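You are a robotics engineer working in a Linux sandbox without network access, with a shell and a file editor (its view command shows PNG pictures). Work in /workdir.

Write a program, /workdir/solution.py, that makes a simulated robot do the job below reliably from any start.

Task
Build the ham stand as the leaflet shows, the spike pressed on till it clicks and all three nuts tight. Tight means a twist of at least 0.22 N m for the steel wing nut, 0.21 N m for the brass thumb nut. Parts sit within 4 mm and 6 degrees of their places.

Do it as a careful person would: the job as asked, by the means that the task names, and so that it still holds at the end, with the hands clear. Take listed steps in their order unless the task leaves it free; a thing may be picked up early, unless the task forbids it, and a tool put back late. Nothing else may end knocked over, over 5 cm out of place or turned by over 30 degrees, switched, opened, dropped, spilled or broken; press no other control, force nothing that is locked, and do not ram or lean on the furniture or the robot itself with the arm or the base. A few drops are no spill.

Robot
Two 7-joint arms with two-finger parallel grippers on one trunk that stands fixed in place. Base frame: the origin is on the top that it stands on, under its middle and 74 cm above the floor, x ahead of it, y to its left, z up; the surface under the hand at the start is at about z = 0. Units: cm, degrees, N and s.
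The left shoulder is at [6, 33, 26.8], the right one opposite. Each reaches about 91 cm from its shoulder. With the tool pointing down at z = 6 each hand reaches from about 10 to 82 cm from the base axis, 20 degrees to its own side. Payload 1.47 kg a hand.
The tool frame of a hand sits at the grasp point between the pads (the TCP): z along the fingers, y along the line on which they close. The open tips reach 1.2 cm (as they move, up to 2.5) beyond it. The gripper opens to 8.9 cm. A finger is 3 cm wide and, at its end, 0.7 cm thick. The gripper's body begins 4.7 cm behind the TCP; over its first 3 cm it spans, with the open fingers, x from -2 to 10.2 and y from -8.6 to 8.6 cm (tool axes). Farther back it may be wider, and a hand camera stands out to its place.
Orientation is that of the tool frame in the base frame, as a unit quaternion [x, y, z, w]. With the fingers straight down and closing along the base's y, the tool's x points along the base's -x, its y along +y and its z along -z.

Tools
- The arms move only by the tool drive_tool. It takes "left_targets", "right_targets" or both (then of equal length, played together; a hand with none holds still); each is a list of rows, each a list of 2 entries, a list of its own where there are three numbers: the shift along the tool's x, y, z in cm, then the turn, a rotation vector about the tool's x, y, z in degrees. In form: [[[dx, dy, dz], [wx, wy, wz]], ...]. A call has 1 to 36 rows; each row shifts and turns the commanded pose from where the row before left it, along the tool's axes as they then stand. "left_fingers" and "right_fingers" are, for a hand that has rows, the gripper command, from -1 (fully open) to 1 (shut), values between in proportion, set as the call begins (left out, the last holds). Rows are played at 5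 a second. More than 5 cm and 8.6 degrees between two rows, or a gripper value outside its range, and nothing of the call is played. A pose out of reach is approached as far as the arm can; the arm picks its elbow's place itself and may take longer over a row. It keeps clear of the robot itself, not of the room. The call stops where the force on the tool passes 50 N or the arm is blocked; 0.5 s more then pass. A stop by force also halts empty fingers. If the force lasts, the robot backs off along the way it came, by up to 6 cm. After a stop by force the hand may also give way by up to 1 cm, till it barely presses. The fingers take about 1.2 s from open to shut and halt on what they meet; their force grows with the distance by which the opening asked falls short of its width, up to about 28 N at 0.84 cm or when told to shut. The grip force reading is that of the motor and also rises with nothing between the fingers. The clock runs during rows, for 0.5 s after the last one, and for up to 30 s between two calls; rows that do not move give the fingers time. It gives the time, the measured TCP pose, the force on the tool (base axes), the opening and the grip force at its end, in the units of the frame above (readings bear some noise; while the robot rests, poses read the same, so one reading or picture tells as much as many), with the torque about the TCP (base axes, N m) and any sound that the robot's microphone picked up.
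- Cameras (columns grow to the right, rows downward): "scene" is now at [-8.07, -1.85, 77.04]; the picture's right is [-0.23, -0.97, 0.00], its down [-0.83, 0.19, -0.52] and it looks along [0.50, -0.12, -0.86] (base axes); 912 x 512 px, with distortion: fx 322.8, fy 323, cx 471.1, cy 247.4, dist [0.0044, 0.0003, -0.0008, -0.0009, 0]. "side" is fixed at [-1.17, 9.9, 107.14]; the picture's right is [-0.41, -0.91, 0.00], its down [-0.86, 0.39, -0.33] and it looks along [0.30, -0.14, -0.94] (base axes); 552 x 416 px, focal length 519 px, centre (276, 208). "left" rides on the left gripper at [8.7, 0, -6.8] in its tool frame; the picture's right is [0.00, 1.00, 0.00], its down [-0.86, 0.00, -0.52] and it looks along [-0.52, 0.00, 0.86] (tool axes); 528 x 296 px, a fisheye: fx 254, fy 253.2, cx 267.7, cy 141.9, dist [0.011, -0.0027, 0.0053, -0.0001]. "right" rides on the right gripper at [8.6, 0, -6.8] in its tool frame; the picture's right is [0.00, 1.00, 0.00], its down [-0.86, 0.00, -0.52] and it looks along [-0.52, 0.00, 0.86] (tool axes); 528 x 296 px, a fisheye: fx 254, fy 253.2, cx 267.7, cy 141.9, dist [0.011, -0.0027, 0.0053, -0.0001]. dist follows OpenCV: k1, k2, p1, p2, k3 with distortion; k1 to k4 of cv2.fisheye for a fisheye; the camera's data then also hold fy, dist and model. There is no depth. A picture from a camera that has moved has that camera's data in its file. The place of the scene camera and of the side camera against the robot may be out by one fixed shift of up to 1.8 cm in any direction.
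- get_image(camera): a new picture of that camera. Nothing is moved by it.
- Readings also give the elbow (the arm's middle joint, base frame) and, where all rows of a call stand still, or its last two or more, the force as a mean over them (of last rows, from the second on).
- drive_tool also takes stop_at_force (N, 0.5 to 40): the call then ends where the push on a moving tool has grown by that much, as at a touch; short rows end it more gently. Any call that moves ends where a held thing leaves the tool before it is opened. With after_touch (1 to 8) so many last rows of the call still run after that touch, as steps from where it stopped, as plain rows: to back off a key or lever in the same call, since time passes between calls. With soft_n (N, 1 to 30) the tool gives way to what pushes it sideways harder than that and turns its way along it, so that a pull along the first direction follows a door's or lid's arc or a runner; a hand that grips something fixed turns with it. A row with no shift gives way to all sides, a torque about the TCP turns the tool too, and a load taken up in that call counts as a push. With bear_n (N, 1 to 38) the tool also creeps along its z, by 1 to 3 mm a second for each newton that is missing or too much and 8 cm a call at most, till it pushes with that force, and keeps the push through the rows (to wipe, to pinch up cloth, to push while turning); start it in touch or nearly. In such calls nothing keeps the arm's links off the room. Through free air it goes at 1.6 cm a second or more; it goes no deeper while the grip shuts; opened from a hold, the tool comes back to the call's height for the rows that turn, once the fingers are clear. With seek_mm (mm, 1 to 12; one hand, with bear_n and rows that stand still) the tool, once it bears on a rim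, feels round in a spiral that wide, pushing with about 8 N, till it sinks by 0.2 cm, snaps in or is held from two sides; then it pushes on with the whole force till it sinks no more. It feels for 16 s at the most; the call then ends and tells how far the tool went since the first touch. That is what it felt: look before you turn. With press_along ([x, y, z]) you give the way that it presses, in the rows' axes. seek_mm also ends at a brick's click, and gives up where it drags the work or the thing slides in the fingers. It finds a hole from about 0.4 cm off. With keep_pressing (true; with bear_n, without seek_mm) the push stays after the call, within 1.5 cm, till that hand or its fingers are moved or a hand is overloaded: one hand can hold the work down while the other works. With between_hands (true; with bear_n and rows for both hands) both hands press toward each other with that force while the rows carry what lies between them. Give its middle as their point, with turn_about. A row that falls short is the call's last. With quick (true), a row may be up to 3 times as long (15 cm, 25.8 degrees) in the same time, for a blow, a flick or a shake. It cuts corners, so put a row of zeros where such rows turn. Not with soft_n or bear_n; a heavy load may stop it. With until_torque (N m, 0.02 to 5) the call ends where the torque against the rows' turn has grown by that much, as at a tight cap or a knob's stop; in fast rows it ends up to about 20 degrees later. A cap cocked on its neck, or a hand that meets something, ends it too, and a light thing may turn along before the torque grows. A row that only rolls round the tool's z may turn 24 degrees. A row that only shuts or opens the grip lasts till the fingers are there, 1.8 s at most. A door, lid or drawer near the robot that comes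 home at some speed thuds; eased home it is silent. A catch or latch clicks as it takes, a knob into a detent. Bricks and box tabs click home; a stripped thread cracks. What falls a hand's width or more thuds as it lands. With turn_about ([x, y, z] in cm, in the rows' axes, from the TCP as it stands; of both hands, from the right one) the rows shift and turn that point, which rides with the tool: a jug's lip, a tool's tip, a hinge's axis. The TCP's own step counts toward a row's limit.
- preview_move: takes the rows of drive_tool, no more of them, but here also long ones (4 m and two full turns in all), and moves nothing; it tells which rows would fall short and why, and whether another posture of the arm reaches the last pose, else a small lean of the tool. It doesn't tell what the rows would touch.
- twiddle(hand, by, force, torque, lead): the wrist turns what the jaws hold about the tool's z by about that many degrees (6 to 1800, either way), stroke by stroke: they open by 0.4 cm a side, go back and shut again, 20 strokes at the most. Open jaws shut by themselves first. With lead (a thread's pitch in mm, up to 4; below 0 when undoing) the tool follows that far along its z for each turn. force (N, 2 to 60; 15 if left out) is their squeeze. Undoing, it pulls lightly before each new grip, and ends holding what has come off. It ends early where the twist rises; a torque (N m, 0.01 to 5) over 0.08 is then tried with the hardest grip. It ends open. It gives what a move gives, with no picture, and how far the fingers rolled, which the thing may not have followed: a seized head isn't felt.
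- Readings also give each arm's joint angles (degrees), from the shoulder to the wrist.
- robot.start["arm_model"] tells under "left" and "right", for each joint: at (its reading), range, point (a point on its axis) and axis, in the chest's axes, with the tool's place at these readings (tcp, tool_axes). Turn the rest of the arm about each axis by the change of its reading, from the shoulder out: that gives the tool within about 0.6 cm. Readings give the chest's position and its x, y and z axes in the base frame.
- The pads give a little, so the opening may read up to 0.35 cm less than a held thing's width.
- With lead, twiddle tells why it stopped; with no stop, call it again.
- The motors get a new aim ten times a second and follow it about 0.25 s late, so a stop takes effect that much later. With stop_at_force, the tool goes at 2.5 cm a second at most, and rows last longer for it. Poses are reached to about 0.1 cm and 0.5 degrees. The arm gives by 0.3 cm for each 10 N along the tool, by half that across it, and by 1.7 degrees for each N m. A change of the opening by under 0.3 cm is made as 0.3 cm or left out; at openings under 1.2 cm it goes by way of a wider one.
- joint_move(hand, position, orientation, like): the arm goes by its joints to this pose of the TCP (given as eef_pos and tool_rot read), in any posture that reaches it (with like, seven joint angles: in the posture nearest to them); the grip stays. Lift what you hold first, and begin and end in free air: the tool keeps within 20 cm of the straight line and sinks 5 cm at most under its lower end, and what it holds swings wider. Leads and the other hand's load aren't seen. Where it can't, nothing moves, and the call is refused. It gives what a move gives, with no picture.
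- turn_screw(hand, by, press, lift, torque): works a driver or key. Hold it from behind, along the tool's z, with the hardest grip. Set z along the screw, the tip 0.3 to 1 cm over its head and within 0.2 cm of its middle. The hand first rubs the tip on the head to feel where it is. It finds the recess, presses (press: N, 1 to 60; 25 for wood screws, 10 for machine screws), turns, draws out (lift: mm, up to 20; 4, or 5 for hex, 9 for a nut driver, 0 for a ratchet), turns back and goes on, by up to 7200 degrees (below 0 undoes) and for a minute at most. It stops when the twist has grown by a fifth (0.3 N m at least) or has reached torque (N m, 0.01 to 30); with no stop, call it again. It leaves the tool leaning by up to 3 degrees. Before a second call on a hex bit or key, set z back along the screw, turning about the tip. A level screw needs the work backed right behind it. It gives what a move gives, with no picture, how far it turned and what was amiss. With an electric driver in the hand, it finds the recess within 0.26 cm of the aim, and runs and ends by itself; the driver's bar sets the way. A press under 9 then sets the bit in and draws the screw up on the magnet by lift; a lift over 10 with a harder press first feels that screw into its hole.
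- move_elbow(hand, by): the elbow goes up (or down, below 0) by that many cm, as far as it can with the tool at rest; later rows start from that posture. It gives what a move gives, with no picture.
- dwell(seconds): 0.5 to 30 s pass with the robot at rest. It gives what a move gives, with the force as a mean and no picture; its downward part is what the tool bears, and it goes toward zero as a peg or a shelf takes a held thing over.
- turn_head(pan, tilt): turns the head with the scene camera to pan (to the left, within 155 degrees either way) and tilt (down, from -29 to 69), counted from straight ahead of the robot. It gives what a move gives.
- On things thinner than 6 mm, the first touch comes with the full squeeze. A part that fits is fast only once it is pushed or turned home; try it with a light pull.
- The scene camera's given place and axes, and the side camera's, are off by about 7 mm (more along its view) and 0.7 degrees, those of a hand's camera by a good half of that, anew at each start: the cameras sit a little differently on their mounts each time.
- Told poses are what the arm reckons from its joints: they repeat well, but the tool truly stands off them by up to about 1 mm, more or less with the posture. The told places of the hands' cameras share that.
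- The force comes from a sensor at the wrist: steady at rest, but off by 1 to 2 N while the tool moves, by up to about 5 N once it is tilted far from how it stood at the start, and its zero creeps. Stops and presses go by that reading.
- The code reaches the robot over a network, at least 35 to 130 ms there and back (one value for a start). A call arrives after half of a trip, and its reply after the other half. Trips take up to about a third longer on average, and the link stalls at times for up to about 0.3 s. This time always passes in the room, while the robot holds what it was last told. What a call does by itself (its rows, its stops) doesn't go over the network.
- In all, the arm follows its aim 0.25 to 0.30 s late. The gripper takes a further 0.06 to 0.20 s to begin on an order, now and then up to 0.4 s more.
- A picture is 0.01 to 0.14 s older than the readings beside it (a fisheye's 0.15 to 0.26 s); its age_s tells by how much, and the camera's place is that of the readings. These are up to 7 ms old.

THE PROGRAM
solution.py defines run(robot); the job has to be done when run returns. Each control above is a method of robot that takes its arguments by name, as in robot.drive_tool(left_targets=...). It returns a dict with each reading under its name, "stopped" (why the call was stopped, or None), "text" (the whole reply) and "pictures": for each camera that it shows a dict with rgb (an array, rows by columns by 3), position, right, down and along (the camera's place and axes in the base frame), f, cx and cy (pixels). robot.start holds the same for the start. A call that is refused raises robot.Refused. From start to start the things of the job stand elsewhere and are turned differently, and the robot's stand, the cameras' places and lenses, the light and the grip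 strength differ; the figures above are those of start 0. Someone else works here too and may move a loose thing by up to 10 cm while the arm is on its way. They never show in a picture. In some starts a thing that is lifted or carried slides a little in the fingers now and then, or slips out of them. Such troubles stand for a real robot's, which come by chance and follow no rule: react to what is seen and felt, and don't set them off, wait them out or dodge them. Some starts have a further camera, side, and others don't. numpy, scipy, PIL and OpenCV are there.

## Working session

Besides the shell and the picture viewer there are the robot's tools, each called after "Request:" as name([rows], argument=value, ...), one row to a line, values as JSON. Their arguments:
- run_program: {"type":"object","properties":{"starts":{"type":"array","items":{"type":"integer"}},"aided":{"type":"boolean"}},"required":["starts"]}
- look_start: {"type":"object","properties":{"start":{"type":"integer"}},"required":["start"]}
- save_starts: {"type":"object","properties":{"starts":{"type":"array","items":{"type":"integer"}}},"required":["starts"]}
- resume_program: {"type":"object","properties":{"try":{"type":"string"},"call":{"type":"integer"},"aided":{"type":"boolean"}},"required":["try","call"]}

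Start 0 reads:
time: 0.0
left_eef_pos: [41.5, 20.56, 27.55]
left_tool_rot: [0.0, 1.0, 0.0, -0.001]
left_ft_force: [0.0, 0.0, 0.0]
left_wrist_torque: [0.0, 0.0, 0.0]
left_width: 8.89
left_grip_force: 0.1
left_joint angles: [37.9, -20.5, -16.2, 128.7, -5.9, 71.2, -155.4]
left_elbow: [2.49, 37.5, 56.0]
right_eef_pos: [36.53, -14.12, 32.96]
right_tool_rot: [0.001, 1.0, 0.0, 0.0]
right_ft_force: [0.0, 0.0, 0.0]
right_wrist_torque: [0.0, 0.0, 0.0]
right_width: 8.89
right_grip_force: 0.1
right_joint angles: [61.1, -25.8, -23.2, 122.8, -10.0, 81.3, -138.4]
right_elbow: [3.71, -41.4, 55.29]
chest position: [0.01, 0.0, 26.78]
chest axes: [[1.0, -0.0002, 0.0], [0.0002, 1.0, 0.0], [0.0, 0.0, 1.0]]
head pan, tilt: [-13.1, 58.9]
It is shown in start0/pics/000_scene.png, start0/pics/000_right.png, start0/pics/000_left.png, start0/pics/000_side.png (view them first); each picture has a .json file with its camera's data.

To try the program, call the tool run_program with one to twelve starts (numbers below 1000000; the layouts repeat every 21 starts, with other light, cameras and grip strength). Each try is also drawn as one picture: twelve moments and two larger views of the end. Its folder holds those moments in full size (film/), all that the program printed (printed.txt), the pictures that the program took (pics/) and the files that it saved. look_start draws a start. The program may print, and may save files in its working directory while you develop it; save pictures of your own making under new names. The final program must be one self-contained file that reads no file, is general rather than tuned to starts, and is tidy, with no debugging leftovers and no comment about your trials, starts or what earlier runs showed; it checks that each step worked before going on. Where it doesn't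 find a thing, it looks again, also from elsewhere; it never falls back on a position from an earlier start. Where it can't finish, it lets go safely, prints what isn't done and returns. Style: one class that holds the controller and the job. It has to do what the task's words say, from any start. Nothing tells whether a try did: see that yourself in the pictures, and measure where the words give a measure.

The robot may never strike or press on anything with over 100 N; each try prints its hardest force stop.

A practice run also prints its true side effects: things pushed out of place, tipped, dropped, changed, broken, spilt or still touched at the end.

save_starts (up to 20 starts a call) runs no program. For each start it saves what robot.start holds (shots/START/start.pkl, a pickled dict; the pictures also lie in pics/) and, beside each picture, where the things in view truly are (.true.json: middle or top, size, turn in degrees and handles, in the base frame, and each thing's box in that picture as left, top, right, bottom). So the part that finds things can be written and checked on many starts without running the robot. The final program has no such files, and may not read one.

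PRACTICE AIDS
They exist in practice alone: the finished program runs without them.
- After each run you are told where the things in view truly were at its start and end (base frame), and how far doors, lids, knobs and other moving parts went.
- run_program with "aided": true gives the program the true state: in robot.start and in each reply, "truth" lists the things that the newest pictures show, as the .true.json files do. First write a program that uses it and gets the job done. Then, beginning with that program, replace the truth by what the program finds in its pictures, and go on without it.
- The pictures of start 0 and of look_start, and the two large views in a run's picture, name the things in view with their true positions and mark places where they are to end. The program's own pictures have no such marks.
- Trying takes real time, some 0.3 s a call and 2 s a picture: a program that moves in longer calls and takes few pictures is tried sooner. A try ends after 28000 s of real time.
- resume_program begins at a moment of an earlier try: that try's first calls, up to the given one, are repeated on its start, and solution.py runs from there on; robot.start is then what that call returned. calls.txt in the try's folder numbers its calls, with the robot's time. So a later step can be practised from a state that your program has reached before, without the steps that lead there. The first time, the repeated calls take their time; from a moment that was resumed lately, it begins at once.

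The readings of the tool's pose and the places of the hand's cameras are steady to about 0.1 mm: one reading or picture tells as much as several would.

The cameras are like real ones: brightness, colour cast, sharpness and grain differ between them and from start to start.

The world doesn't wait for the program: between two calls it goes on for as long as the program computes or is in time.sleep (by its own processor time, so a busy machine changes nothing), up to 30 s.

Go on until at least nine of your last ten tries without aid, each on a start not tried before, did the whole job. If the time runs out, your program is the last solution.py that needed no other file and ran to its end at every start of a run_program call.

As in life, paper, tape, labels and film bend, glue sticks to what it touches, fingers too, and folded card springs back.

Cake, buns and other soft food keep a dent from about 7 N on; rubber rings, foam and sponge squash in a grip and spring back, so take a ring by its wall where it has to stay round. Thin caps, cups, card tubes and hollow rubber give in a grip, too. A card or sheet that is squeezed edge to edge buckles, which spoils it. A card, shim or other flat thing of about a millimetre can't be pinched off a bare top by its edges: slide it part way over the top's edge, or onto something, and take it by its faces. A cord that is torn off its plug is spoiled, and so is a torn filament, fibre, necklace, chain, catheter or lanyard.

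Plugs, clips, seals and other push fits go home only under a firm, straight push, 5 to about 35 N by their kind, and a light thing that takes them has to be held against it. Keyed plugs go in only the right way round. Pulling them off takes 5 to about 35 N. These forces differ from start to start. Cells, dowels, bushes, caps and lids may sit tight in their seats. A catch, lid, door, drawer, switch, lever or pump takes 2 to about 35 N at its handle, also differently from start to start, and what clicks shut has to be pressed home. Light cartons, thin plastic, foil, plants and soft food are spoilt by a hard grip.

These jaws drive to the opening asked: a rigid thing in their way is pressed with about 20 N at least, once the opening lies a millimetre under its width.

```bash
cd /workdir; ls -laR . | head -50; cat start0/pics/*.json; nproc; free -g; python3 -V; pip list 2>/dev/null | head -50
```

```text
.:
total 16
drwxr-xr-x  4 agent agent 4096 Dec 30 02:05 .
drwxr-xr-x 22 root  root  4096 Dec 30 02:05 ..
drwxr-xr-x  2 agent agent 4096 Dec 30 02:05 pics
drwxr-xr-x  3 agent agent 4096 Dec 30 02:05 start0

./pics:
total 8
drwxr-xr-x 2 agent agent 4096 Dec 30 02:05 .
drwxr-xr-x 4 agent agent 4096 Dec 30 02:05 ..

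./start0:
total 12
drwxr-xr-x 3 agent agent 4096 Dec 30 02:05 .
drwxr-xr-x 4 agent agent 4096 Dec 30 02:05 ..
drwxr-xr-x 2 agent agent 4096 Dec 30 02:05 pics

./start0/pics:
total 1476
drwxr-xr-x 2 agent agent   4096 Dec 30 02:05 .
drwxr-xr-x 3 agent agent   4096 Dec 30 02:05 ..
-rw-r--r-- 1 agent agent    267 Jan  1  1970 000_left.json
-rw-r--r-- 1 agent agent 224300 Jan  1  1970 000_left.png
-rw-r--r-- 1 agent agent    264 Jan  1  1970 000_right.json
-rw-r--r-- 1 agent agent 235755 Jan  1  1970 000_right.png
-rw-r--r-- 1 agent agent    274 Jan  1  1970 000_scene.json
-rw-r--r-- 1 agent agent 635272 Jan  1  1970 000_scene.png
-rw-r--r-- 1 agent agent    195 Jan  1  1970 000_side.json
-rw-r--r-- 1 agent agent 383467 Jan  1  1970 000_side.png
{"position": [32.82, 20.55, 34.26], "right": [0.0002, 1.0, 0.0006], "down": [0.8567, -0.0005, 0.5158], "along": [0.5158, 0.0004, -0.8567], "f": 254.0, "cx": 267.7, "cy": 141.9, "fy": 253.2, "dist": [0.011, -0.0027, 0.0053, -0.0001], "model": "fisheye", "age_s": 0.24}{"position": [27.9, -14.08, 39.79], "right": [0.0016, 1.0, 0.001], "down": [0.8566, -0.0019, 0.516], "along": [0.5161, -0.0, -0.8566], "f": 254.0, "cx": 267.7, "cy": 141.9, "fy": 253.2, "dist": [0.011, -0.0027, 0.0053, -0.0001], "model": "fisheye", "age_s": 0.229}{"position": [-8.07, -1.85, 77.04], "right": [-0.2275, -0.9738, 0.0], "down": [-0.834, 0.1948, -0.5162], "along": [0.5026, -0.1174, -0.8565], "f": 322.8, "cx": 471.1, "cy": 247.4, "fy": 323.0, "dist": [0.0044, 0.0003, -0.0008, -0.0009, 0], "model": "radial", "age_s": 0.034}{"position": [-1.17, 9.9, 107.14], "right": [-0.4142, -0.9102, 0.0], "down": [-0.8581, 0.3905, -0.3334], "along": [0.3035, -0.1381, -0.9428], "f": 519.2, "cx": 276.0, "cy": 208.0, "age_s": 0.034}2
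               total        used        free      shared  buff/cache   available
Mem:               3           0           3           0           0           3
Swap:              0           0           0
Python 3.13.15
```

View /workdir/start0/pics/000_scene.png

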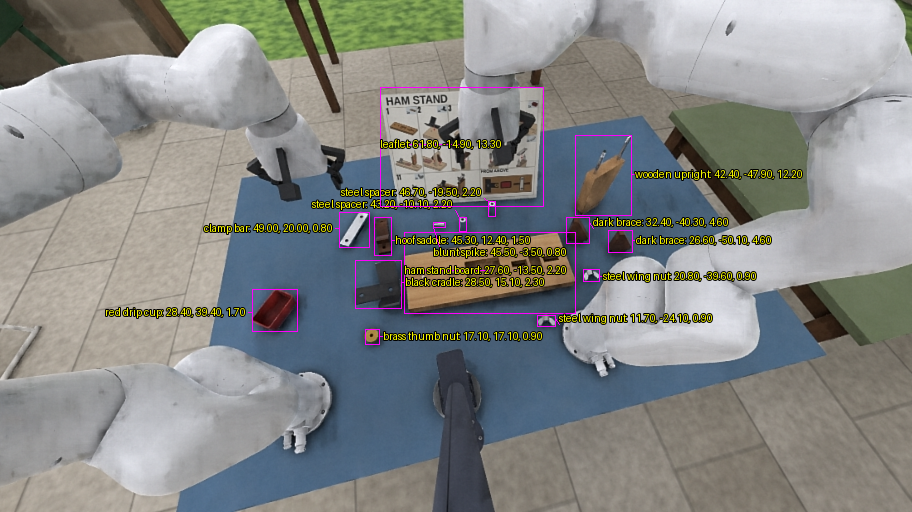

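View /workdir/start0/pics/000_right.png

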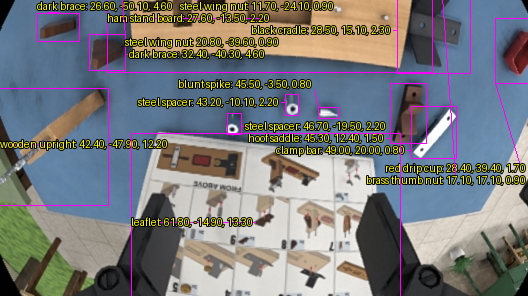

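View /workdir/start0/pics/000_left.png

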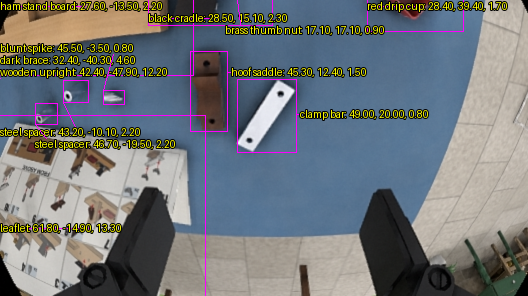

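View /workdir/start0/pics/000_side.png

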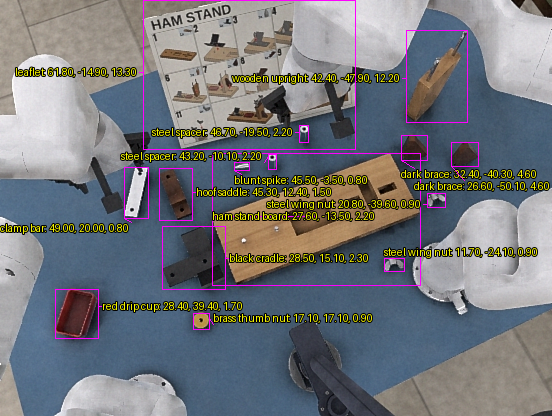

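Request:
save_starts(starts=[0,1,2,3,4,5,6,7,8,9,10,11,12,13,14,15,16,17,18,19])

```text
shots/0: start.pkl, pics/000_scene.true.json, pics/000_right.true.json, pics/000_left.true.json, pics/000_side.true.json
shots/1: start.pkl, pics/000_scene.true.json, pics/000_right.true.json, pics/000_left.true.json, pics/000_side.true.json
shots/2: start.pkl, pics/000_scene.true.json, pics/000_right.true.json, pics/000_left.true.json, pics/000_side.true.json
shots/3: start.pkl, pics/000_scene.true.json, pics/000_right.true.json, pics/000_left.true.json, pics/000_side.true.json
shots/4: start.pkl, pics/000_scene.true.json, pics/000_right.true.json, pics/000_left.true.json, pics/000_side.true.json
shots/5: start.pkl, pics/000_scene.true.json, pics/000_right.true.json, pics/000_left.true.json, pics/000_side.true.json
shots/6: start.pkl, pics/000_scene.true.json, pics/000_right.true.json, pics/000_left.true.json, pics/000_side.true.json
shots/7: start.pkl, pics/000_scene.true.json, pics/000_right.true.json, pics/000_left.true.json, pics/000_side.true.json
shots/8: start.pkl, pics/000_scene.true.json, pics/000_right.true.json, pics/000_left.true.json, pics/000_side.true.json
shots/9: start.pkl, pics/000_scene.true.json, pics/000_right.true.json, pics/000_left.true.json, pics/000_side.true.json
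shots/10: start.pkl, pics/000_scene.true.json, pics/000_right.true.json, pics/000_left.true.json, pics/000_side.true.json
shots/11: start.pkl, pics/000_scene.true.json, pics/000_right.true.json, pics/000_left.true.json, pics/000_side.true.json
shots/12: start.pkl, pics/000_scene.true.json, pics/000_right.true.json, pics/000_left.true.json, pics/000_side.true.json
shots/13: start.pkl, pics/000_scene.true.json, pics/000_right.true.json, pics/000_left.true.json, pics/000_side.true.json
shots/14: start.pkl, pics/000_scene.true.json, pics/000_right.true.json, pics/000_left.true.json, pics/000_side.true.json
shots/15: start.pkl, pics/000_scene.true.json, pics/000_right.true.json, pics/000_left.true.json, pics/000_side.true.json
shots/16: start.pkl, pics/000_scene.true.json, pics/000_right.true.json, pics/000_left.true.json, pics/000_side.true.json
shots/17: start.pkl, pics/000_scene.true.json, pics/000_right.true.json, pics/000_left.true.json, pics/000_side.true.json
shots/18: start.pkl, pics/000_scene.true.json, pics/000_right.true.json, pics/000_left.true.json, pics/000_side.true.json
shots/19: start.pkl, pics/000_scene.true.json, pics/000_right.true.json, pics/000_left.true.json, pics/000_side.true.json
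```

```bash
cd /workdir; ls shots/0 shots/0/pics; cat shots/0/pics/000_scene.true.json; python3 -c "
import pickle, numpy as np
d=pickle.load(open('shots/0/start.pkl','rb'))
for k,v in d.items():
    if k=='pictures':
        for c,p in v.items(): print(c,{a:(b.shape if hasattr(b,'shape') and a=='rgb' else b) for a,b in p.items()})
    else: print(k,repr(v))
"; python3 -c "import numpy, scipy, cv2, PIL; print(numpy.__version__, scipy.__version__, cv2.__version__, PIL.__version__)"; python3 -c "import matplotlib" ; python3 -c "import torch"; which gcc g++ cc
```

```text
shots/0:
pics
start.pkl

shots/0/pics:
000_left.json
000_left.png
000_left.true.json
000_right.json
000_right.png
000_right.true.json
000_scene.json
000_scene.png
000_scene.true.json
000_side.json
000_side.png
000_side.true.json
{"time_s": 0.0, "things": [{"name": "ham stand board", "centre": [27.6, -13.5, 2.2], "size": [42.0, 15.0, 4.4], "yaw": -93.0, "tilt": 0, "foot_top_z": [0.0, 4.4], "box": [404, 232, 575, 313]}, {"name": "wooden upright", "centre": [42.4, -47.9, 12.2], "size": [2.8, 11.2, 24.3], "yaw": 22.0, "tilt": 0, "foot_top_z": [0.0, 24.3], "box": [575, 135, 631, 215]}, {"name": "dark brace", "centre": [32.4, -40.3, 4.6], "size": [5.6, 1.6, 9.1], "yaw": -115.0, "tilt": 0, "foot_top_z": [0.0, 9.1], "box": [566, 217, 589, 243]}, {"name": "steel spacer", "centre": [43.2, -10.1, 2.2], "size": [1.8, 1.8, 4.4], "yaw": -20.0, "tilt": 0, "foot_top_z": [0.0, 4.4], "box": [459, 217, 466, 231]}, {"name": "dark brace", "centre": [26.6, -50.1, 4.6], "size": [5.6, 1.6, 9.1], "yaw": -101.0, "tilt": 0, "foot_top_z": [0.0, 9.1], "box": [608, 230, 632, 252]}, {"name": "steel spacer", "centre": [46.7, -19.5, 2.2], "size": [1.8, 1.8, 4.4], "yaw": -93.0, "tilt": 0, "foot_top_z": [0.0, 4.4], "box": [488, 201, 495,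 216]}, {"name": "hoof saddle", "centre": [45.3, 12.4, 1.5], "size": [3.4, 11.6, 3.0], "yaw": -90.0, "tilt": 0, "foot_top_z": [0.0, 3.0], "box": [374, 217, 391, 255]}, {"name": "clamp bar", "centre": [49.0, 20.0, 0.8], "size": [2.8, 11.6, 1.5], "yaw": 59.0, "tilt": 0, "foot_top_z": [0.0, 1.5], "box": [339, 212, 369, 247]}, {"name": "red drip cup", "centre": [28.4, 39.4, 1.7], "size": [8.9, 5.5, 3.4], "yaw": 144.0, "tilt": 0, "foot_top_z": [0.0, 3.4], "box": [252, 289, 297, 331]}, {"name": "black cradle", "centre": [28.5, 15.1, 2.3], "size": [11.3, 12.4, 4.6], "yaw": 90.0, "tilt": 0, "foot_top_z": [0.0, 4.6], "box": [355, 260, 401, 308]}, {"name": "steel wing nut", "centre": [20.8, -39.6, 0.9], "size": [4.2, 1.7, 2.4], "yaw": -94.0, "tilt": 90, "foot_top_z": [0.0, 1.7], "box": [583, 269, 599, 281]}, {"name": "steel wing nut", "centre": [11.7, -24.1, 0.9], "size": [4.2, 1.7, 2.4], "yaw": -103.0, "tilt": 90, "foot_top_z": [0.0, 1.7], "box": [537, 315, 555, 326]}, {"name": "brass thumb nut", "centre": [17.1, 17.1, 0.9], "size": [3.2, 3.2, 1.8], "yaw": -95.0, "tilt": 0, "foot_top_z": [0.0, 1.8], "box": [365, 329, 379, 344]}, {"name": "blunt spike", "centre": [45.5, -3.5, 0.8], "size": [1.6, 1.6, 3.2], "yaw": 79.0, "tilt": 90, "foot_top_z": [0.0, 1.6], "box": [433, 222, 445, 227]}, {"name": "leaflet", "centre": [61.8, -14.9, 13.3], "size": [42.0, 19.3, 26.5], "yaw": -98.0, "tilt": 0, "foot_top_z": [0.0, 26.5], "box": [380, 87, 543, 206]}]}stopped None
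text 'time: 0.0\nleft_eef_pos: [41.5, 20.56, 27.55]\nleft_tool_rot: [0.0, 1.0, 0.0, -0.001]\nleft_ft_force: [0.0, 0.0, 0.0]\nleft_wrist_torque: [0.0, 0.0, 0.0]\nleft_width: 8.89\nleft_grip_force: 0.1\nleft_joint angles: [37.9, -20.5, -16.2, 128.7, -5.9, 71.2, -155.4]\nleft_elbow: [2.49, 37.5, 56.0]\nright_eef_pos: [36.53, -14.12, 32.96]\nright_tool_rot: [0.001, 1.0, 0.0, 0.0]\nright_ft_force: [0.0, 0.0, 0.0]\nright_wrist_torque: [0.0, 0.0, 0.0]\nright_width: 8.89\nright_grip_force: 0.1\nright_joint angles: [61.1, -25.8, -23.2, 122.8, -10.0, 81.3, -138.4]\nright_elbow: [3.71, -41.4, 55.29]\nchest position: [0.01, 0.0, 26.78]\nchest axes: [[1.0, -0.0002, 0.0], [0.0002, 1.0, 0.0], [0.0, 0.0, 1.0]]\nhead pan, tilt: [-13.1, 58.9]'
time 0.0
left_eef_pos [41.5, 20.56, 27.55]
left_tool_rot [0.0, 1.0, 0.0, -0.001]
left_ft_force [0.0, 0.0, 0.0]
left_wrist_torque [0.0, 0.0, 0.0]
left_width 8.89
left_grip_force 0.1
left_joint angles [37.9, -20.5, -16.2, 128.7, -5.9, 71.2, -155.4]
left_elbow [2.49, 37.5, 56.0]
right_eef_pos [36.53, -14.12, 32.96]
right_tool_rot [0.001, 1.0, 0.0, 0.0]
right_ft_force [0.0, 0.0, 0.0]
right_wrist_torque [0.0, 0.0, 0.0]
right_width 8.89
right_grip_force 0.1
right_joint angles [61.1, -25.8, -23.2, 122.8, -10.0, 81.3, -138.4]
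right_elbow [3.71, -41.4, 55.29]
chest position [0.01, 0.0, 26.78]
chest axes [[1.0, -0.0002, 0.0], [0.0002, 1.0, 0.0], [0.0, 0.0, 1.0]]
head pan, tilt [-13.1, 58.9]
scene {'position': array([-8.07, -1.85, 77.04]), 'right': array([-0.2275, -0.9738,  0.    ]), 'down': array([-0.834 ,  0.1948, -0.5162]), 'along': array([ 0.5026, -0.1174, -0.8565]), 'f': 322.8, 'cx': 471.1, 'cy': 247.4, 'fy': 323.0, 'dist': array([ 0.0044,  0.0003, -0.0008, -0.0009,  0.    ]), 'model': 'radial', 'age_s': 0.034, 'rgb': (512, 912, 3)}
right {'position': array([ 27.9 , -14.08,  39.79]), 'right': array([0.0016, 1.    , 0.001 ]), 'down': array([ 0.8566, -0.0019,  0.516 ]), 'along': array([ 0.5161, -0.    , -0.8566]), 'f': 254.0, 'cx': 267.7, 'cy': 141.9, 'fy': 253.2, 'dist': array([ 0.011 , -0.0027,  0.0053, -0.0001]), 'model': 'fisheye', 'age_s': 0.229, 'rgb': (296, 528, 3)}
left {'position': array([32.82, 20.55, 34.26]), 'right': array([2.e-04, 1.e+00, 6.e-04]), 'down': array([ 8.567e-01, -5.000e-04,  5.158e-01]), 'along': array([ 5.158e-01,  4.000e-04, -8.567e-01]), 'f': 254.0, 'cx': 267.7, 'cy': 141.9, 'fy': 253.2, 'dist': array([ 0.011 , -0.0027,  0.0053, -0.0001]), 'model': 'fisheye', 'age_s': 0.24, 'rgb': (296, 528, 3)}
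side {'position': array([ -1.17,   9.9 , 107.14]), 'right': array([-0.4142, -0.9102,  0.    ]), 'down': array([-0.8581,  0.3905, -0.3334]), 'along': array([ 0.3035, -0.1381, -0.9428]), 'f': 519.2, 'cx': 276.0, 'cy': 208.0, 'age_s': 0.034, 'rgb': (416, 552, 3)}
arm_model {'left': {'at': [37.88, -20.47, -16.16, 128.66, -5.89, 71.21, -155.38], 'range': [[-175.0, 175.0], [-116.0, 118.0], [-175.0, 175.0], [-3.0, 181.0], [-175.0, 175.0], [-95.0, 178.0], [-175.0, 175.0]], 'point': [[6.0, 33.0, 0.0], [6.0, 33.0, 0.0], [-2.09, 39.29, 27.45], [2.54, 37.54, 29.22], [34.61, 23.73, 25.45], [34.61, 23.73, 25.45], [41.51, 20.57, 15.74]], 'axis': [[0.0, 0.0, -1.0], [0.6141, 0.7893, 0.0], [0.276, -0.2147, -0.9369], [0.384, 0.9182, -0.0973], [-0.8605, 0.3941, 0.323], [0.4163, 0.9092, -0.0002], [0.001, -0.0002, 1.0]], 'slides': [False, False, False, False, False, False, False], 'tcp': [41.49, 20.57, 0.76], 'tool_axes': [[-1.0, -0.0003, 0.001], [-0.0003, 1.0, 0.0002], [-0.001, 0.0002, -1.0]]}, 'right': {'at': [61.12, -25.81, -23.22, 122.78, -9.95, 81.32, -138.43], 'range': [[-175.0, 175.0], [-116.0, 118.0], [-175.0, 175.0], [-3.0, 181.0], [-175.0, 175.0], [-95.0, 178.0], [-175.0, 175.0]], 'point': [[6.0, -33.0, 0.0], [6.0, -33.0, 0.0], [-0.16, -44.17, 26.38], [3.75, -41.37, 28.48], [30.85, -19.16, 30.85], [30.85, -19.16, 30.85], [36.53, -14.12, 21.15]], 'axis': [[0.0, 0.0, 1.0], [-0.8757, 0.4829, 0.0], [-0.2103, -0.3813, 0.9002], [-0.6333, 0.7546, 0.1717], [0.74, 0.6554, -0.151], [-0.6629, 0.7487, 0.0008], [-0.0005, 0.0006, -1.0]], 'slides': [False, False, False, False, False, False, False], 'tcp': [36.53, -14.11, 6.17], 'tool_axes': [[-1.0, 0.0007, 0.0005], [0.0007, 1.0, 0.0006], [-0.0005, 0.0006, -1.0]]}}
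2.3.5 1.16.1 4.12.0 12.3.0Traceback (most recent call last):
  File "<string>", line 1, in <module>
    import matplotlib
ModuleNotFoundError: No module named 'matplotlib'
Traceback (most recent call last):
  File "<string>", line 1, in <module>
    import torch
ModuleNotFoundError: No module named 'torch'
which: no gcc in (/usr/local/sbin:/usr/local/bin:/usr/sbin:/usr/bin:/sbin:/bin)
which: no g++ in (/usr/local/sbin:/usr/local/bin:/usr/sbin:/usr/bin:/sbin:/bin)
which: no cc in (/usr/local/sbin:/usr/local/bin:/usr/sbin:/usr/bin:/sbin:/bin)
```

Request:
save_starts(starts=[20])

```text
shots/20: start.pkl, pics/000_scene.true.json, pics/000_right.true.json, pics/000_left.true.json, pics/000_side.true.json
```

```bash
cd /workdir; mkdir -p tmp; python3 -c "
import cv2, numpy as np, json
for g in range(0,21,6):
    ims=[]
    for s in range(g,min(g+6,21)):
        im=cv2.imread(f'shots/{s}/pics/000_scene.png'); cv2.putText(im,str(s),(10,30),0,1,(0,0,255),2); ims.append(im)
    while len(ims)<6: ims.append(np.zeros_like(ims[0]))
    cv2.imwrite(f'tmp/m{g}.jpg',np.vstack([np.hstack(ims[i:i+2]) for i in (0,2,4)]))
import pickle
for s in range(21):
    t=json.load(open(f'shots/{s}/pics/000_scene.true.json'))
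    d=pickle.load(open(f'shots/{s}/start.pkl','rb'))
    print(s,list(d['pictures']),d['left_eef_pos'],d['right_eef_pos'],d['chest position'],d['head pan, tilt'], d['arm_model']['left']['point'][0])
    print('   ', '; '.join(f\"{x['name'].split()[-1]} {x['centre'][0]:.0f},{x['centre'][1]:.0f} y{x['yaw']:.0f} t{x['tilt']}\" for x in t['things']))
"
```

```text
0 ['scene', 'right', 'left', 'side'] [41.5, 20.56, 27.55] [36.53, -14.12, 32.96] [0.01, 0.0, 26.78] [-13.1, 58.9] [6.0, 33.0, 0.0]
    board 28,-14 y-93 t0; upright 42,-48 y22 t0; brace 32,-40 y-115 t0; spacer 43,-10 y-20 t0; brace 27,-50 y-101 t0; spacer 47,-20 y-93 t0; saddle 45,12 y-90 t0; bar 49,20 y59 t0; cup 28,39 y144 t0; cradle 28,15 y90 t0; nut 21,-40 y-94 t90; nut 12,-24 y-103 t90; nut 17,17 y-95 t0; spike 46,-4 y79 t90; leaflet 62,-15 y-98 t0
1 ['scene', 'right', 'left', 'side'] [48.69, 41.66, 24.71] [46.14, 3.68, 34.2] [-0.01, -0.0, 26.79] [-3.9, 59.5] [6.0, 33.0, 0.0]
    board 22,6 y-93 t0; upright 41,-19 y-38 t0; brace 26,-24 y-90 t0; spacer 29,-36 y158 t0; brace 35,-29 y-78 t0; spacer 30,-29 y-171 t0; saddle 40,16 y-26 t0; bar 42,35 y22 t0; cup 34,51 y-74 t0; cradle 21,44 y-100 t0; nut 26,-49 y-139 t90; nut 10,-24 y81 t90; nut 54,40 y20 t0; spike 54,52 y152 t90; leaflet 60,14 y-92 t0
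2 ['scene', 'right', 'left', 'side'] [46.24, -2.58, 28.98] [23.75, -68.91, 27.08] [-0.02, -0.0, 26.8] [-19.4, 58.1] [6.0, 33.0, 0.0]
    board 26,-25 y-91 t0; upright 47,-55 y-37 t0; brace 36,-51 y-121 t0; spacer 41,-43 y67 t0; brace 35,-66 y-63 t0; spacer 43,-67 y-20 t0; saddle 43,-5 y-17 t0; bar 42,20 y7 t0; cup 57,22 y72 t0; cradle 30,8 y163 t0; nut 29,-55 y-82 t90; nut 18,-58 y-86 t90; nut 14,21 y60 t0; spike 13,-6 y-57 t90; leaflet 64,-23 y-96 t0
3 ['scene', 'right', 'left', 'side'] [34.68, 44.01, 35.53] [39.02, 3.27, 28.7] [0.01, -0.01, 26.81] [-0.9, 59.0] [6.0, 33.0, 0.0]
    board 21,1 y-84 t0; upright 44,-30 y30 t0; brace 38,-17 y-74 t0; spacer 10,-24 y101 t0; brace 34,-25 y-59 t0; spacer 21,-26 y64 t0; saddle 38,3 y-156 t0; bar 43,28 y-90 t0; cup 14,48 y-90 t0; cradle 26,34 y94 t0; nut 16,-37 y-148 t90; nut 24,-50 y-8 t90; nut 26,47 y-61 t0; spike 40,41 y31 t90; leaflet 56,3 y-95 t0
4 ['scene', 'right', 'left', 'side'] [35.51, 29.69, 33.55] [38.83, -4.98, 28.81] [0.01, -0.0, 26.8] [4.7, 61.4] [6.0, 33.0, 0.0]
    board 26,1 y-90 t0; upright 44,-29 y-5 t0; brace 28,-31 y-129 t0; spacer 48,-20 y-51 t0; brace 32,-39 y-108 t0; spacer 40,1 y-3 t0; saddle 44,12 y11 t0; bar 44,46 y-57 t0; cup 49,28 y-169 t0; cradle 33,32 y95 t0; nut 40,-10 y-148 t90; nut 14,2 y59 t90; nut 16,26 y1 t0; spike 29,46 y-130 t90; leaflet 63,-3 y-88 t0
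5 ['scene', 'right', 'left', 'side'] [43.96, 14.33, 28.86] [43.77, -24.41, 32.24] [0.0, -0.0, 26.8] [-1.8, 62.1] [6.0, 33.0, 0.0]
    board 27,-10 y-90 t0; upright 40,-44 y-6 t0; brace 26,-40 y-100 t0; spacer 39,-54 y-110 t0; brace 34,-43 y-108 t0; spacer 15,-11 y-150 t0; saddle 48,12 y-88 t0; bar 42,31 y71 t0; cup 32,41 y95 t0; cradle 17,21 y-170 t0; nut 40,-20 y31 t90; nut 12,-50 y163 t90; nut 22,38 y154 t0; spike 42,22 y103 t90; leaflet 55,-15 y-93 t0
6 ['scene', 'right', 'left', 'side'] [38.53, 7.03, 35.17] [25.51, -67.89, 28.43] [-0.0, -0.01, 26.78] [-20.1, 62.7] [6.0, 33.0, 0.0]
    board 22,-14 y-87 t0; upright 40,-38 y13 t0; brace 30,-42 y-112 t0; spacer 38,-50 y114 t0; brace 22,-54 y-91 t0; spacer 28,-67 y-41 t0; saddle 40,-5 y175 t0; bar 41,26 y20 t0; cup 28,28 y-68 t0; cradle 14,17 y107 t0; nut 46,-51 y13 t90; nut 17,-56 y83 t90; nut 35,12 y-106 t0; spike 50,4 y109 t90; leaflet 64,-16 y-92 t0
7 ['scene', 'right', 'left', 'side'] [39.69, 36.62, 31.23] [46.23, -1.52, 28.76] [0.0, 0.0, 26.8] [9.0, 60.8] [6.0, 33.0, 0.0]
    board 27,0 y-90 t0; upright 38,-28 y1 t0; brace 29,-32 y-71 t0; spacer 44,-24 y4 t0; brace 46,-37 y-107 t0; spacer 19,-28 y121 t0; saddle 43,20 y-135 t0; bar 39,35 y56 t0; cup 21,50 y-109 t0; cradle 24,31 y168 t0; nut 44,0 y136 t90; nut 31,-44 y61 t90; nut 55,34 y145 t0; spike 44,47 y-74 t90; leaflet 63,8 y-87 t0
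8 ['scene', 'right', 'left', 'side'] [43.15, 48.83, 27.19] [46.2, 2.47, 27.78] [0.01, 0.01, 26.8] [12.5, 61.3] [6.0, 33.0, 0.0]
    board 36,34 y151 t0; upright 32,-1 y-27 t0; brace 25,5 y-169 t0; spacer 0,-9 y-100 t0; brace 12,3 y-99 t0; spacer 41,-0 y99 t0; saddle 73,30 y-138 t0; bar 74,60 y-45 t0; cup 61,44 y31 t0; cradle 50,52 y121 t0; nut 23,-15 y-92 t90; nut 22,19 y112 t90; nut 85,40 y-160 t0; spike 76,39 y-85 t90; leaflet 65,2 y-140 t0
9 ['scene', 'right', 'left', 'side'] [42.65, 17.91, 26.52] [41.73, -19.99, 28.86] [-0.01, 0.0, 26.8] [-13.4, 64.0] [6.0, 33.0, 0.0]
    board 26,-14 y-88 t0; upright 40,-46 y-12 t0; brace 28,-46 y-120 t0; spacer 39,-14 y-3 t0; brace 32,-56 y-122 t0; spacer 39,-55 y166 t0; saddle 42,12 y-7 t0; bar 31,34 y-98 t0; cup 50,35 y-174 t0; cradle 10,18 y52 t0; nut 40,-26 y114 t90; nut 22,-54 y176 t90; nut 53,21 y45 t0; spike 40,-2 y-67 t90; leaflet 62,-6 y-78 t0
10 ['scene', 'right', 'left', 'side'] [40.06, 30.7, 34.29] [56.08, -4.24, 26.81] [-0.01, -0.0, 26.79] [6.5, 64.4] [6.0, 33.0, 0.0]
    board 18,2 y-79 t0; upright 34,-34 y3 t0; brace 22,-26 y-86 t0; spacer 17,-26 y-138 t0; brace 28,-34 y-61 t0; saddle 36,-0 y12 t0; bar 37,15 y-17 t0; cup 19,40 y127 t0; cradle 36,53 y81 t0; nut 38,-23 y147 t90; nut 24,-47 y-21 t90; nut 51,27 y124 t0; spike 37,38 y117 t90; leaflet 58,-7 y-97 t0
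11 ['scene', 'right', 'left', 'side'] [41.16, 42.25, 26.75] [38.91, 4.62, 35.19] [-0.01, -0.01, 26.79] [18.1, 65.1] [6.0, 33.0, 0.0]
    board 29,6 y-91 t0; upright 45,-19 y-9 t0; brace 33,-21 y-104 t0; spacer 40,-29 y-119 t0; brace 36,-29 y-91 t0; spacer 28,-19 y-128 t0; saddle 42,23 y-5 t0; bar 54,30 y93 t0; cup 14,51 y-116 t0; cradle 32,36 y-5 t0; nut 4,-11 y-49 t90; nut 22,-33 y-128 t90; nut 35,52 y-114 t0; spike 17,40 y-53 t90; leaflet 60,-3 y-89 t0
12 ['scene', 'right', 'left', 'side'] [37.47, 27.09, 31.27] [39.0, -3.56, 30.16] [0.0, 0.0, 26.82] [-2.4, 62.3] [6.0, 33.0, 0.0]
    board 22,-4 y-76 t0; upright 39,-37 y4 t0; brace 23,-36 y-87 t0; spacer 23,-30 y-90 t0; brace 22,-46 y-72 t0; spacer 29,-46 y-35 t0; saddle 43,2 y-61 t0; bar 45,49 y159 t0; cup 40,25 y179 t0; cradle 22,28 y105 t0; nut 38,-50 y-140 t90; nut 42,-14 y136 t90; nut 23,47 y-130 t0; spike 37,34 y165 t90; leaflet 64,-12 y-84 t0
13 ['scene', 'right', 'left', 'side'] [46.31, -1.03, 33.08] [6.8, -73.04, 30.36] [-0.01, 0.0, 26.79] [-19.6, 60.7] [6.0, 33.0, 0.0]
    board 28,-26 y-91 t0; upright 40,-54 y10 t0; brace 23,-53 y-107 t0; spacer 29,-61 y53 t0; brace 36,-66 y-85 t0; spacer 39,-38 y-114 t0; saddle 45,-17 y20 t0; bar 63,-2 y88 t0; cup 36,20 y49 t0; cradle 30,4 y98 t0; nut 13,-48 y47 t90; nut 14,-66 y11 t90; nut 16,-10 y20 t0; spike 11,7 y-119 t90; leaflet 64,-31 y-83 t0
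14 ['scene', 'right', 'left', 'side'] [46.27, -1.56, 26.75] [6.82, -73.05, 35.64] [0.01, 0.0, 26.82] [-27.7, 61.0] [6.0, 33.0, 0.0]
    board 29,-25 y-91 t0; upright 46,-53 y-13 t0; brace 39,-57 y-110 t0; spacer 18,-65 y103 t0; brace 25,-66 y-109 t0; spacer 32,-74 y-65 t0; saddle 44,-24 y156 t0; bar 50,10 y14 t0; cup 11,20 y-168 t0; cradle 17,6 y19 t0; nut 31,-51 y-132 t90; nut 31,-62 y8 t90; nut 42,-4 y160 t0; spike 32,2 y17 t90; leaflet 62,-19 y-90 t0
15 ['scene', 'right', 'left', 'side'] [40.48, 22.44, 28.31] [36.92, -13.07, 32.35] [0.0, 0.03, 26.8] [-12.8, 62.3] [6.0, 33.0, 0.0]
    board 27,-10 y-90 t0; upright 42,-42 y5 t0; brace 30,-43 y-95 t0; spacer 26,-40 y88 t0; brace 36,-50 y-82 t0; spacer 43,-32 y145 t0; saddle 21,33 y143 t0; bar 42,-10 y-134 t0; cup 10,10 y-40 t0; cradle 38,20 y70 t0; nut 16,-15 y-93 t90; nut 40,-23 y88 t90; nut 57,21 y42 t0; spike 53,33 y113 t90; leaflet 59,-11 y-91 t0
16 ['scene', 'right', 'left', 'side'] [6.85, 73.03, 30.66] [38.88, 4.67, 34.37] [-0.0, 0.02, 26.81] [20.3, 60.6] [6.0, 33.0, 0.0]
    board 28,26 y-90 t0; upright 42,7 y19 t0; brace 31,0 y-83 t0; spacer 6,13 y-11 t0; brace 39,-16 y-63 t0; spacer 58,-3 y-138 t0; saddle 14,56 y168 t0; bar 64,57 y86 t0; cup 38,73 y-30 t0; cradle 30,58 y95 t0; nut 14,20 y128 t90; nut 30,-24 y32 t90; nut 58,52 y15 t0; spike 12,65 y-24 t90; leaflet 60,24 y-101 t0
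17 ['scene', 'right', 'left', 'side'] [38.35, 53.77, 35.75] [46.25, 2.36, 25.27] [-0.01, 0.01, 26.81] [19.2, 58.7] [6.0, 33.0, 0.0]
    board 38,37 y125 t0; upright 32,-1 y-30 t0; brace 16,4 y-141 t0; spacer 9,12 y-2 t0; brace 24,4 y-142 t0; spacer 20,35 y-150 t0; saddle 61,40 y-121 t0; bar 80,25 y52 t0; cup 74,41 y-95 t0; cradle 52,61 y150 t0; nut 23,16 y29 t90; nut 26,24 y-90 t90; nut 68,62 y-130 t0; spike 74,54 y-51 t90; leaflet 54,-5 y-142 t0
18 ['scene', 'right', 'left', 'side'] [46.2, -2.15, 27.79] [8.52, -73.0, 31.17] [0.01, 0.02, 26.8] [-27.6, 59.6] [6.0, 33.0, 0.0]
    board 27,-25 y-90 t0; upright 40,-58 y-19 t0; brace 30,-55 y-121 t0; spacer 39,-22 y168 t0; brace 31,-63 y-60 t0; spacer 13,-63 y-41 t0; saddle 43,-4 y76 t0; bar 37,18 y-71 t0; cup 14,7 y-165 t0; cradle 28,5 y90 t0; nut 43,-39 y-23 t90; nut 22,-52 y54 t90; nut 6,-12 y-171 t0; spike 27,18 y-127 t90; leaflet 62,-25 y-86 t0
19 ['scene', 'right', 'left', 'side'] [42.89, 31.78, 28.79] [37.68, -10.88, 35.63] [0.0, -0.01, 26.79] [-6.3, 59.0] [6.0, 33.0, 0.0]
    board 24,-10 y-89 t0; upright 43,-35 y10 t0; brace 34,-31 y-95 t0; spacer 30,-42 y180 t0; brace 37,-46 y-90 t0; spacer 50,-39 y64 t0; saddle 48,24 y-97 t0; bar 50,34 y-139 t0; cup 34,35 y159 t0; cradle 20,26 y94 t0; nut 41,-22 y-178 t90; nut 11,-45 y-116 t90; nut 24,39 y-118 t0; spike 44,6 y170 t90; leaflet 61,-6 y-97 t0
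20 ['scene', 'right', 'left', 'side'] [41.43, 45.02, 25.66] [38.62, 6.16, 30.42] [-0.01, -0.01, 26.82] [29.9, 60.0] [6.0, 33.0, 0.0]
    board 28,24 y-90 t0; upright 40,-9 y11 t0; brace 30,-8 y-82 t0; spacer 41,30 y-98 t0; brace 32,-15 y-94 t0; spacer 41,10 y179 t0; saddle 42,51 y-109 t0; bar 46,67 y-144 t0; cup 24,74 y0 t0; cradle 3,53 y-139 t0; nut 10,14 y101 t90; nut 56,-4 y-67 t90; nut 32,62 y97 t0; spike 45,36 y98 t90; leaflet 62,22 y-95 t0
```

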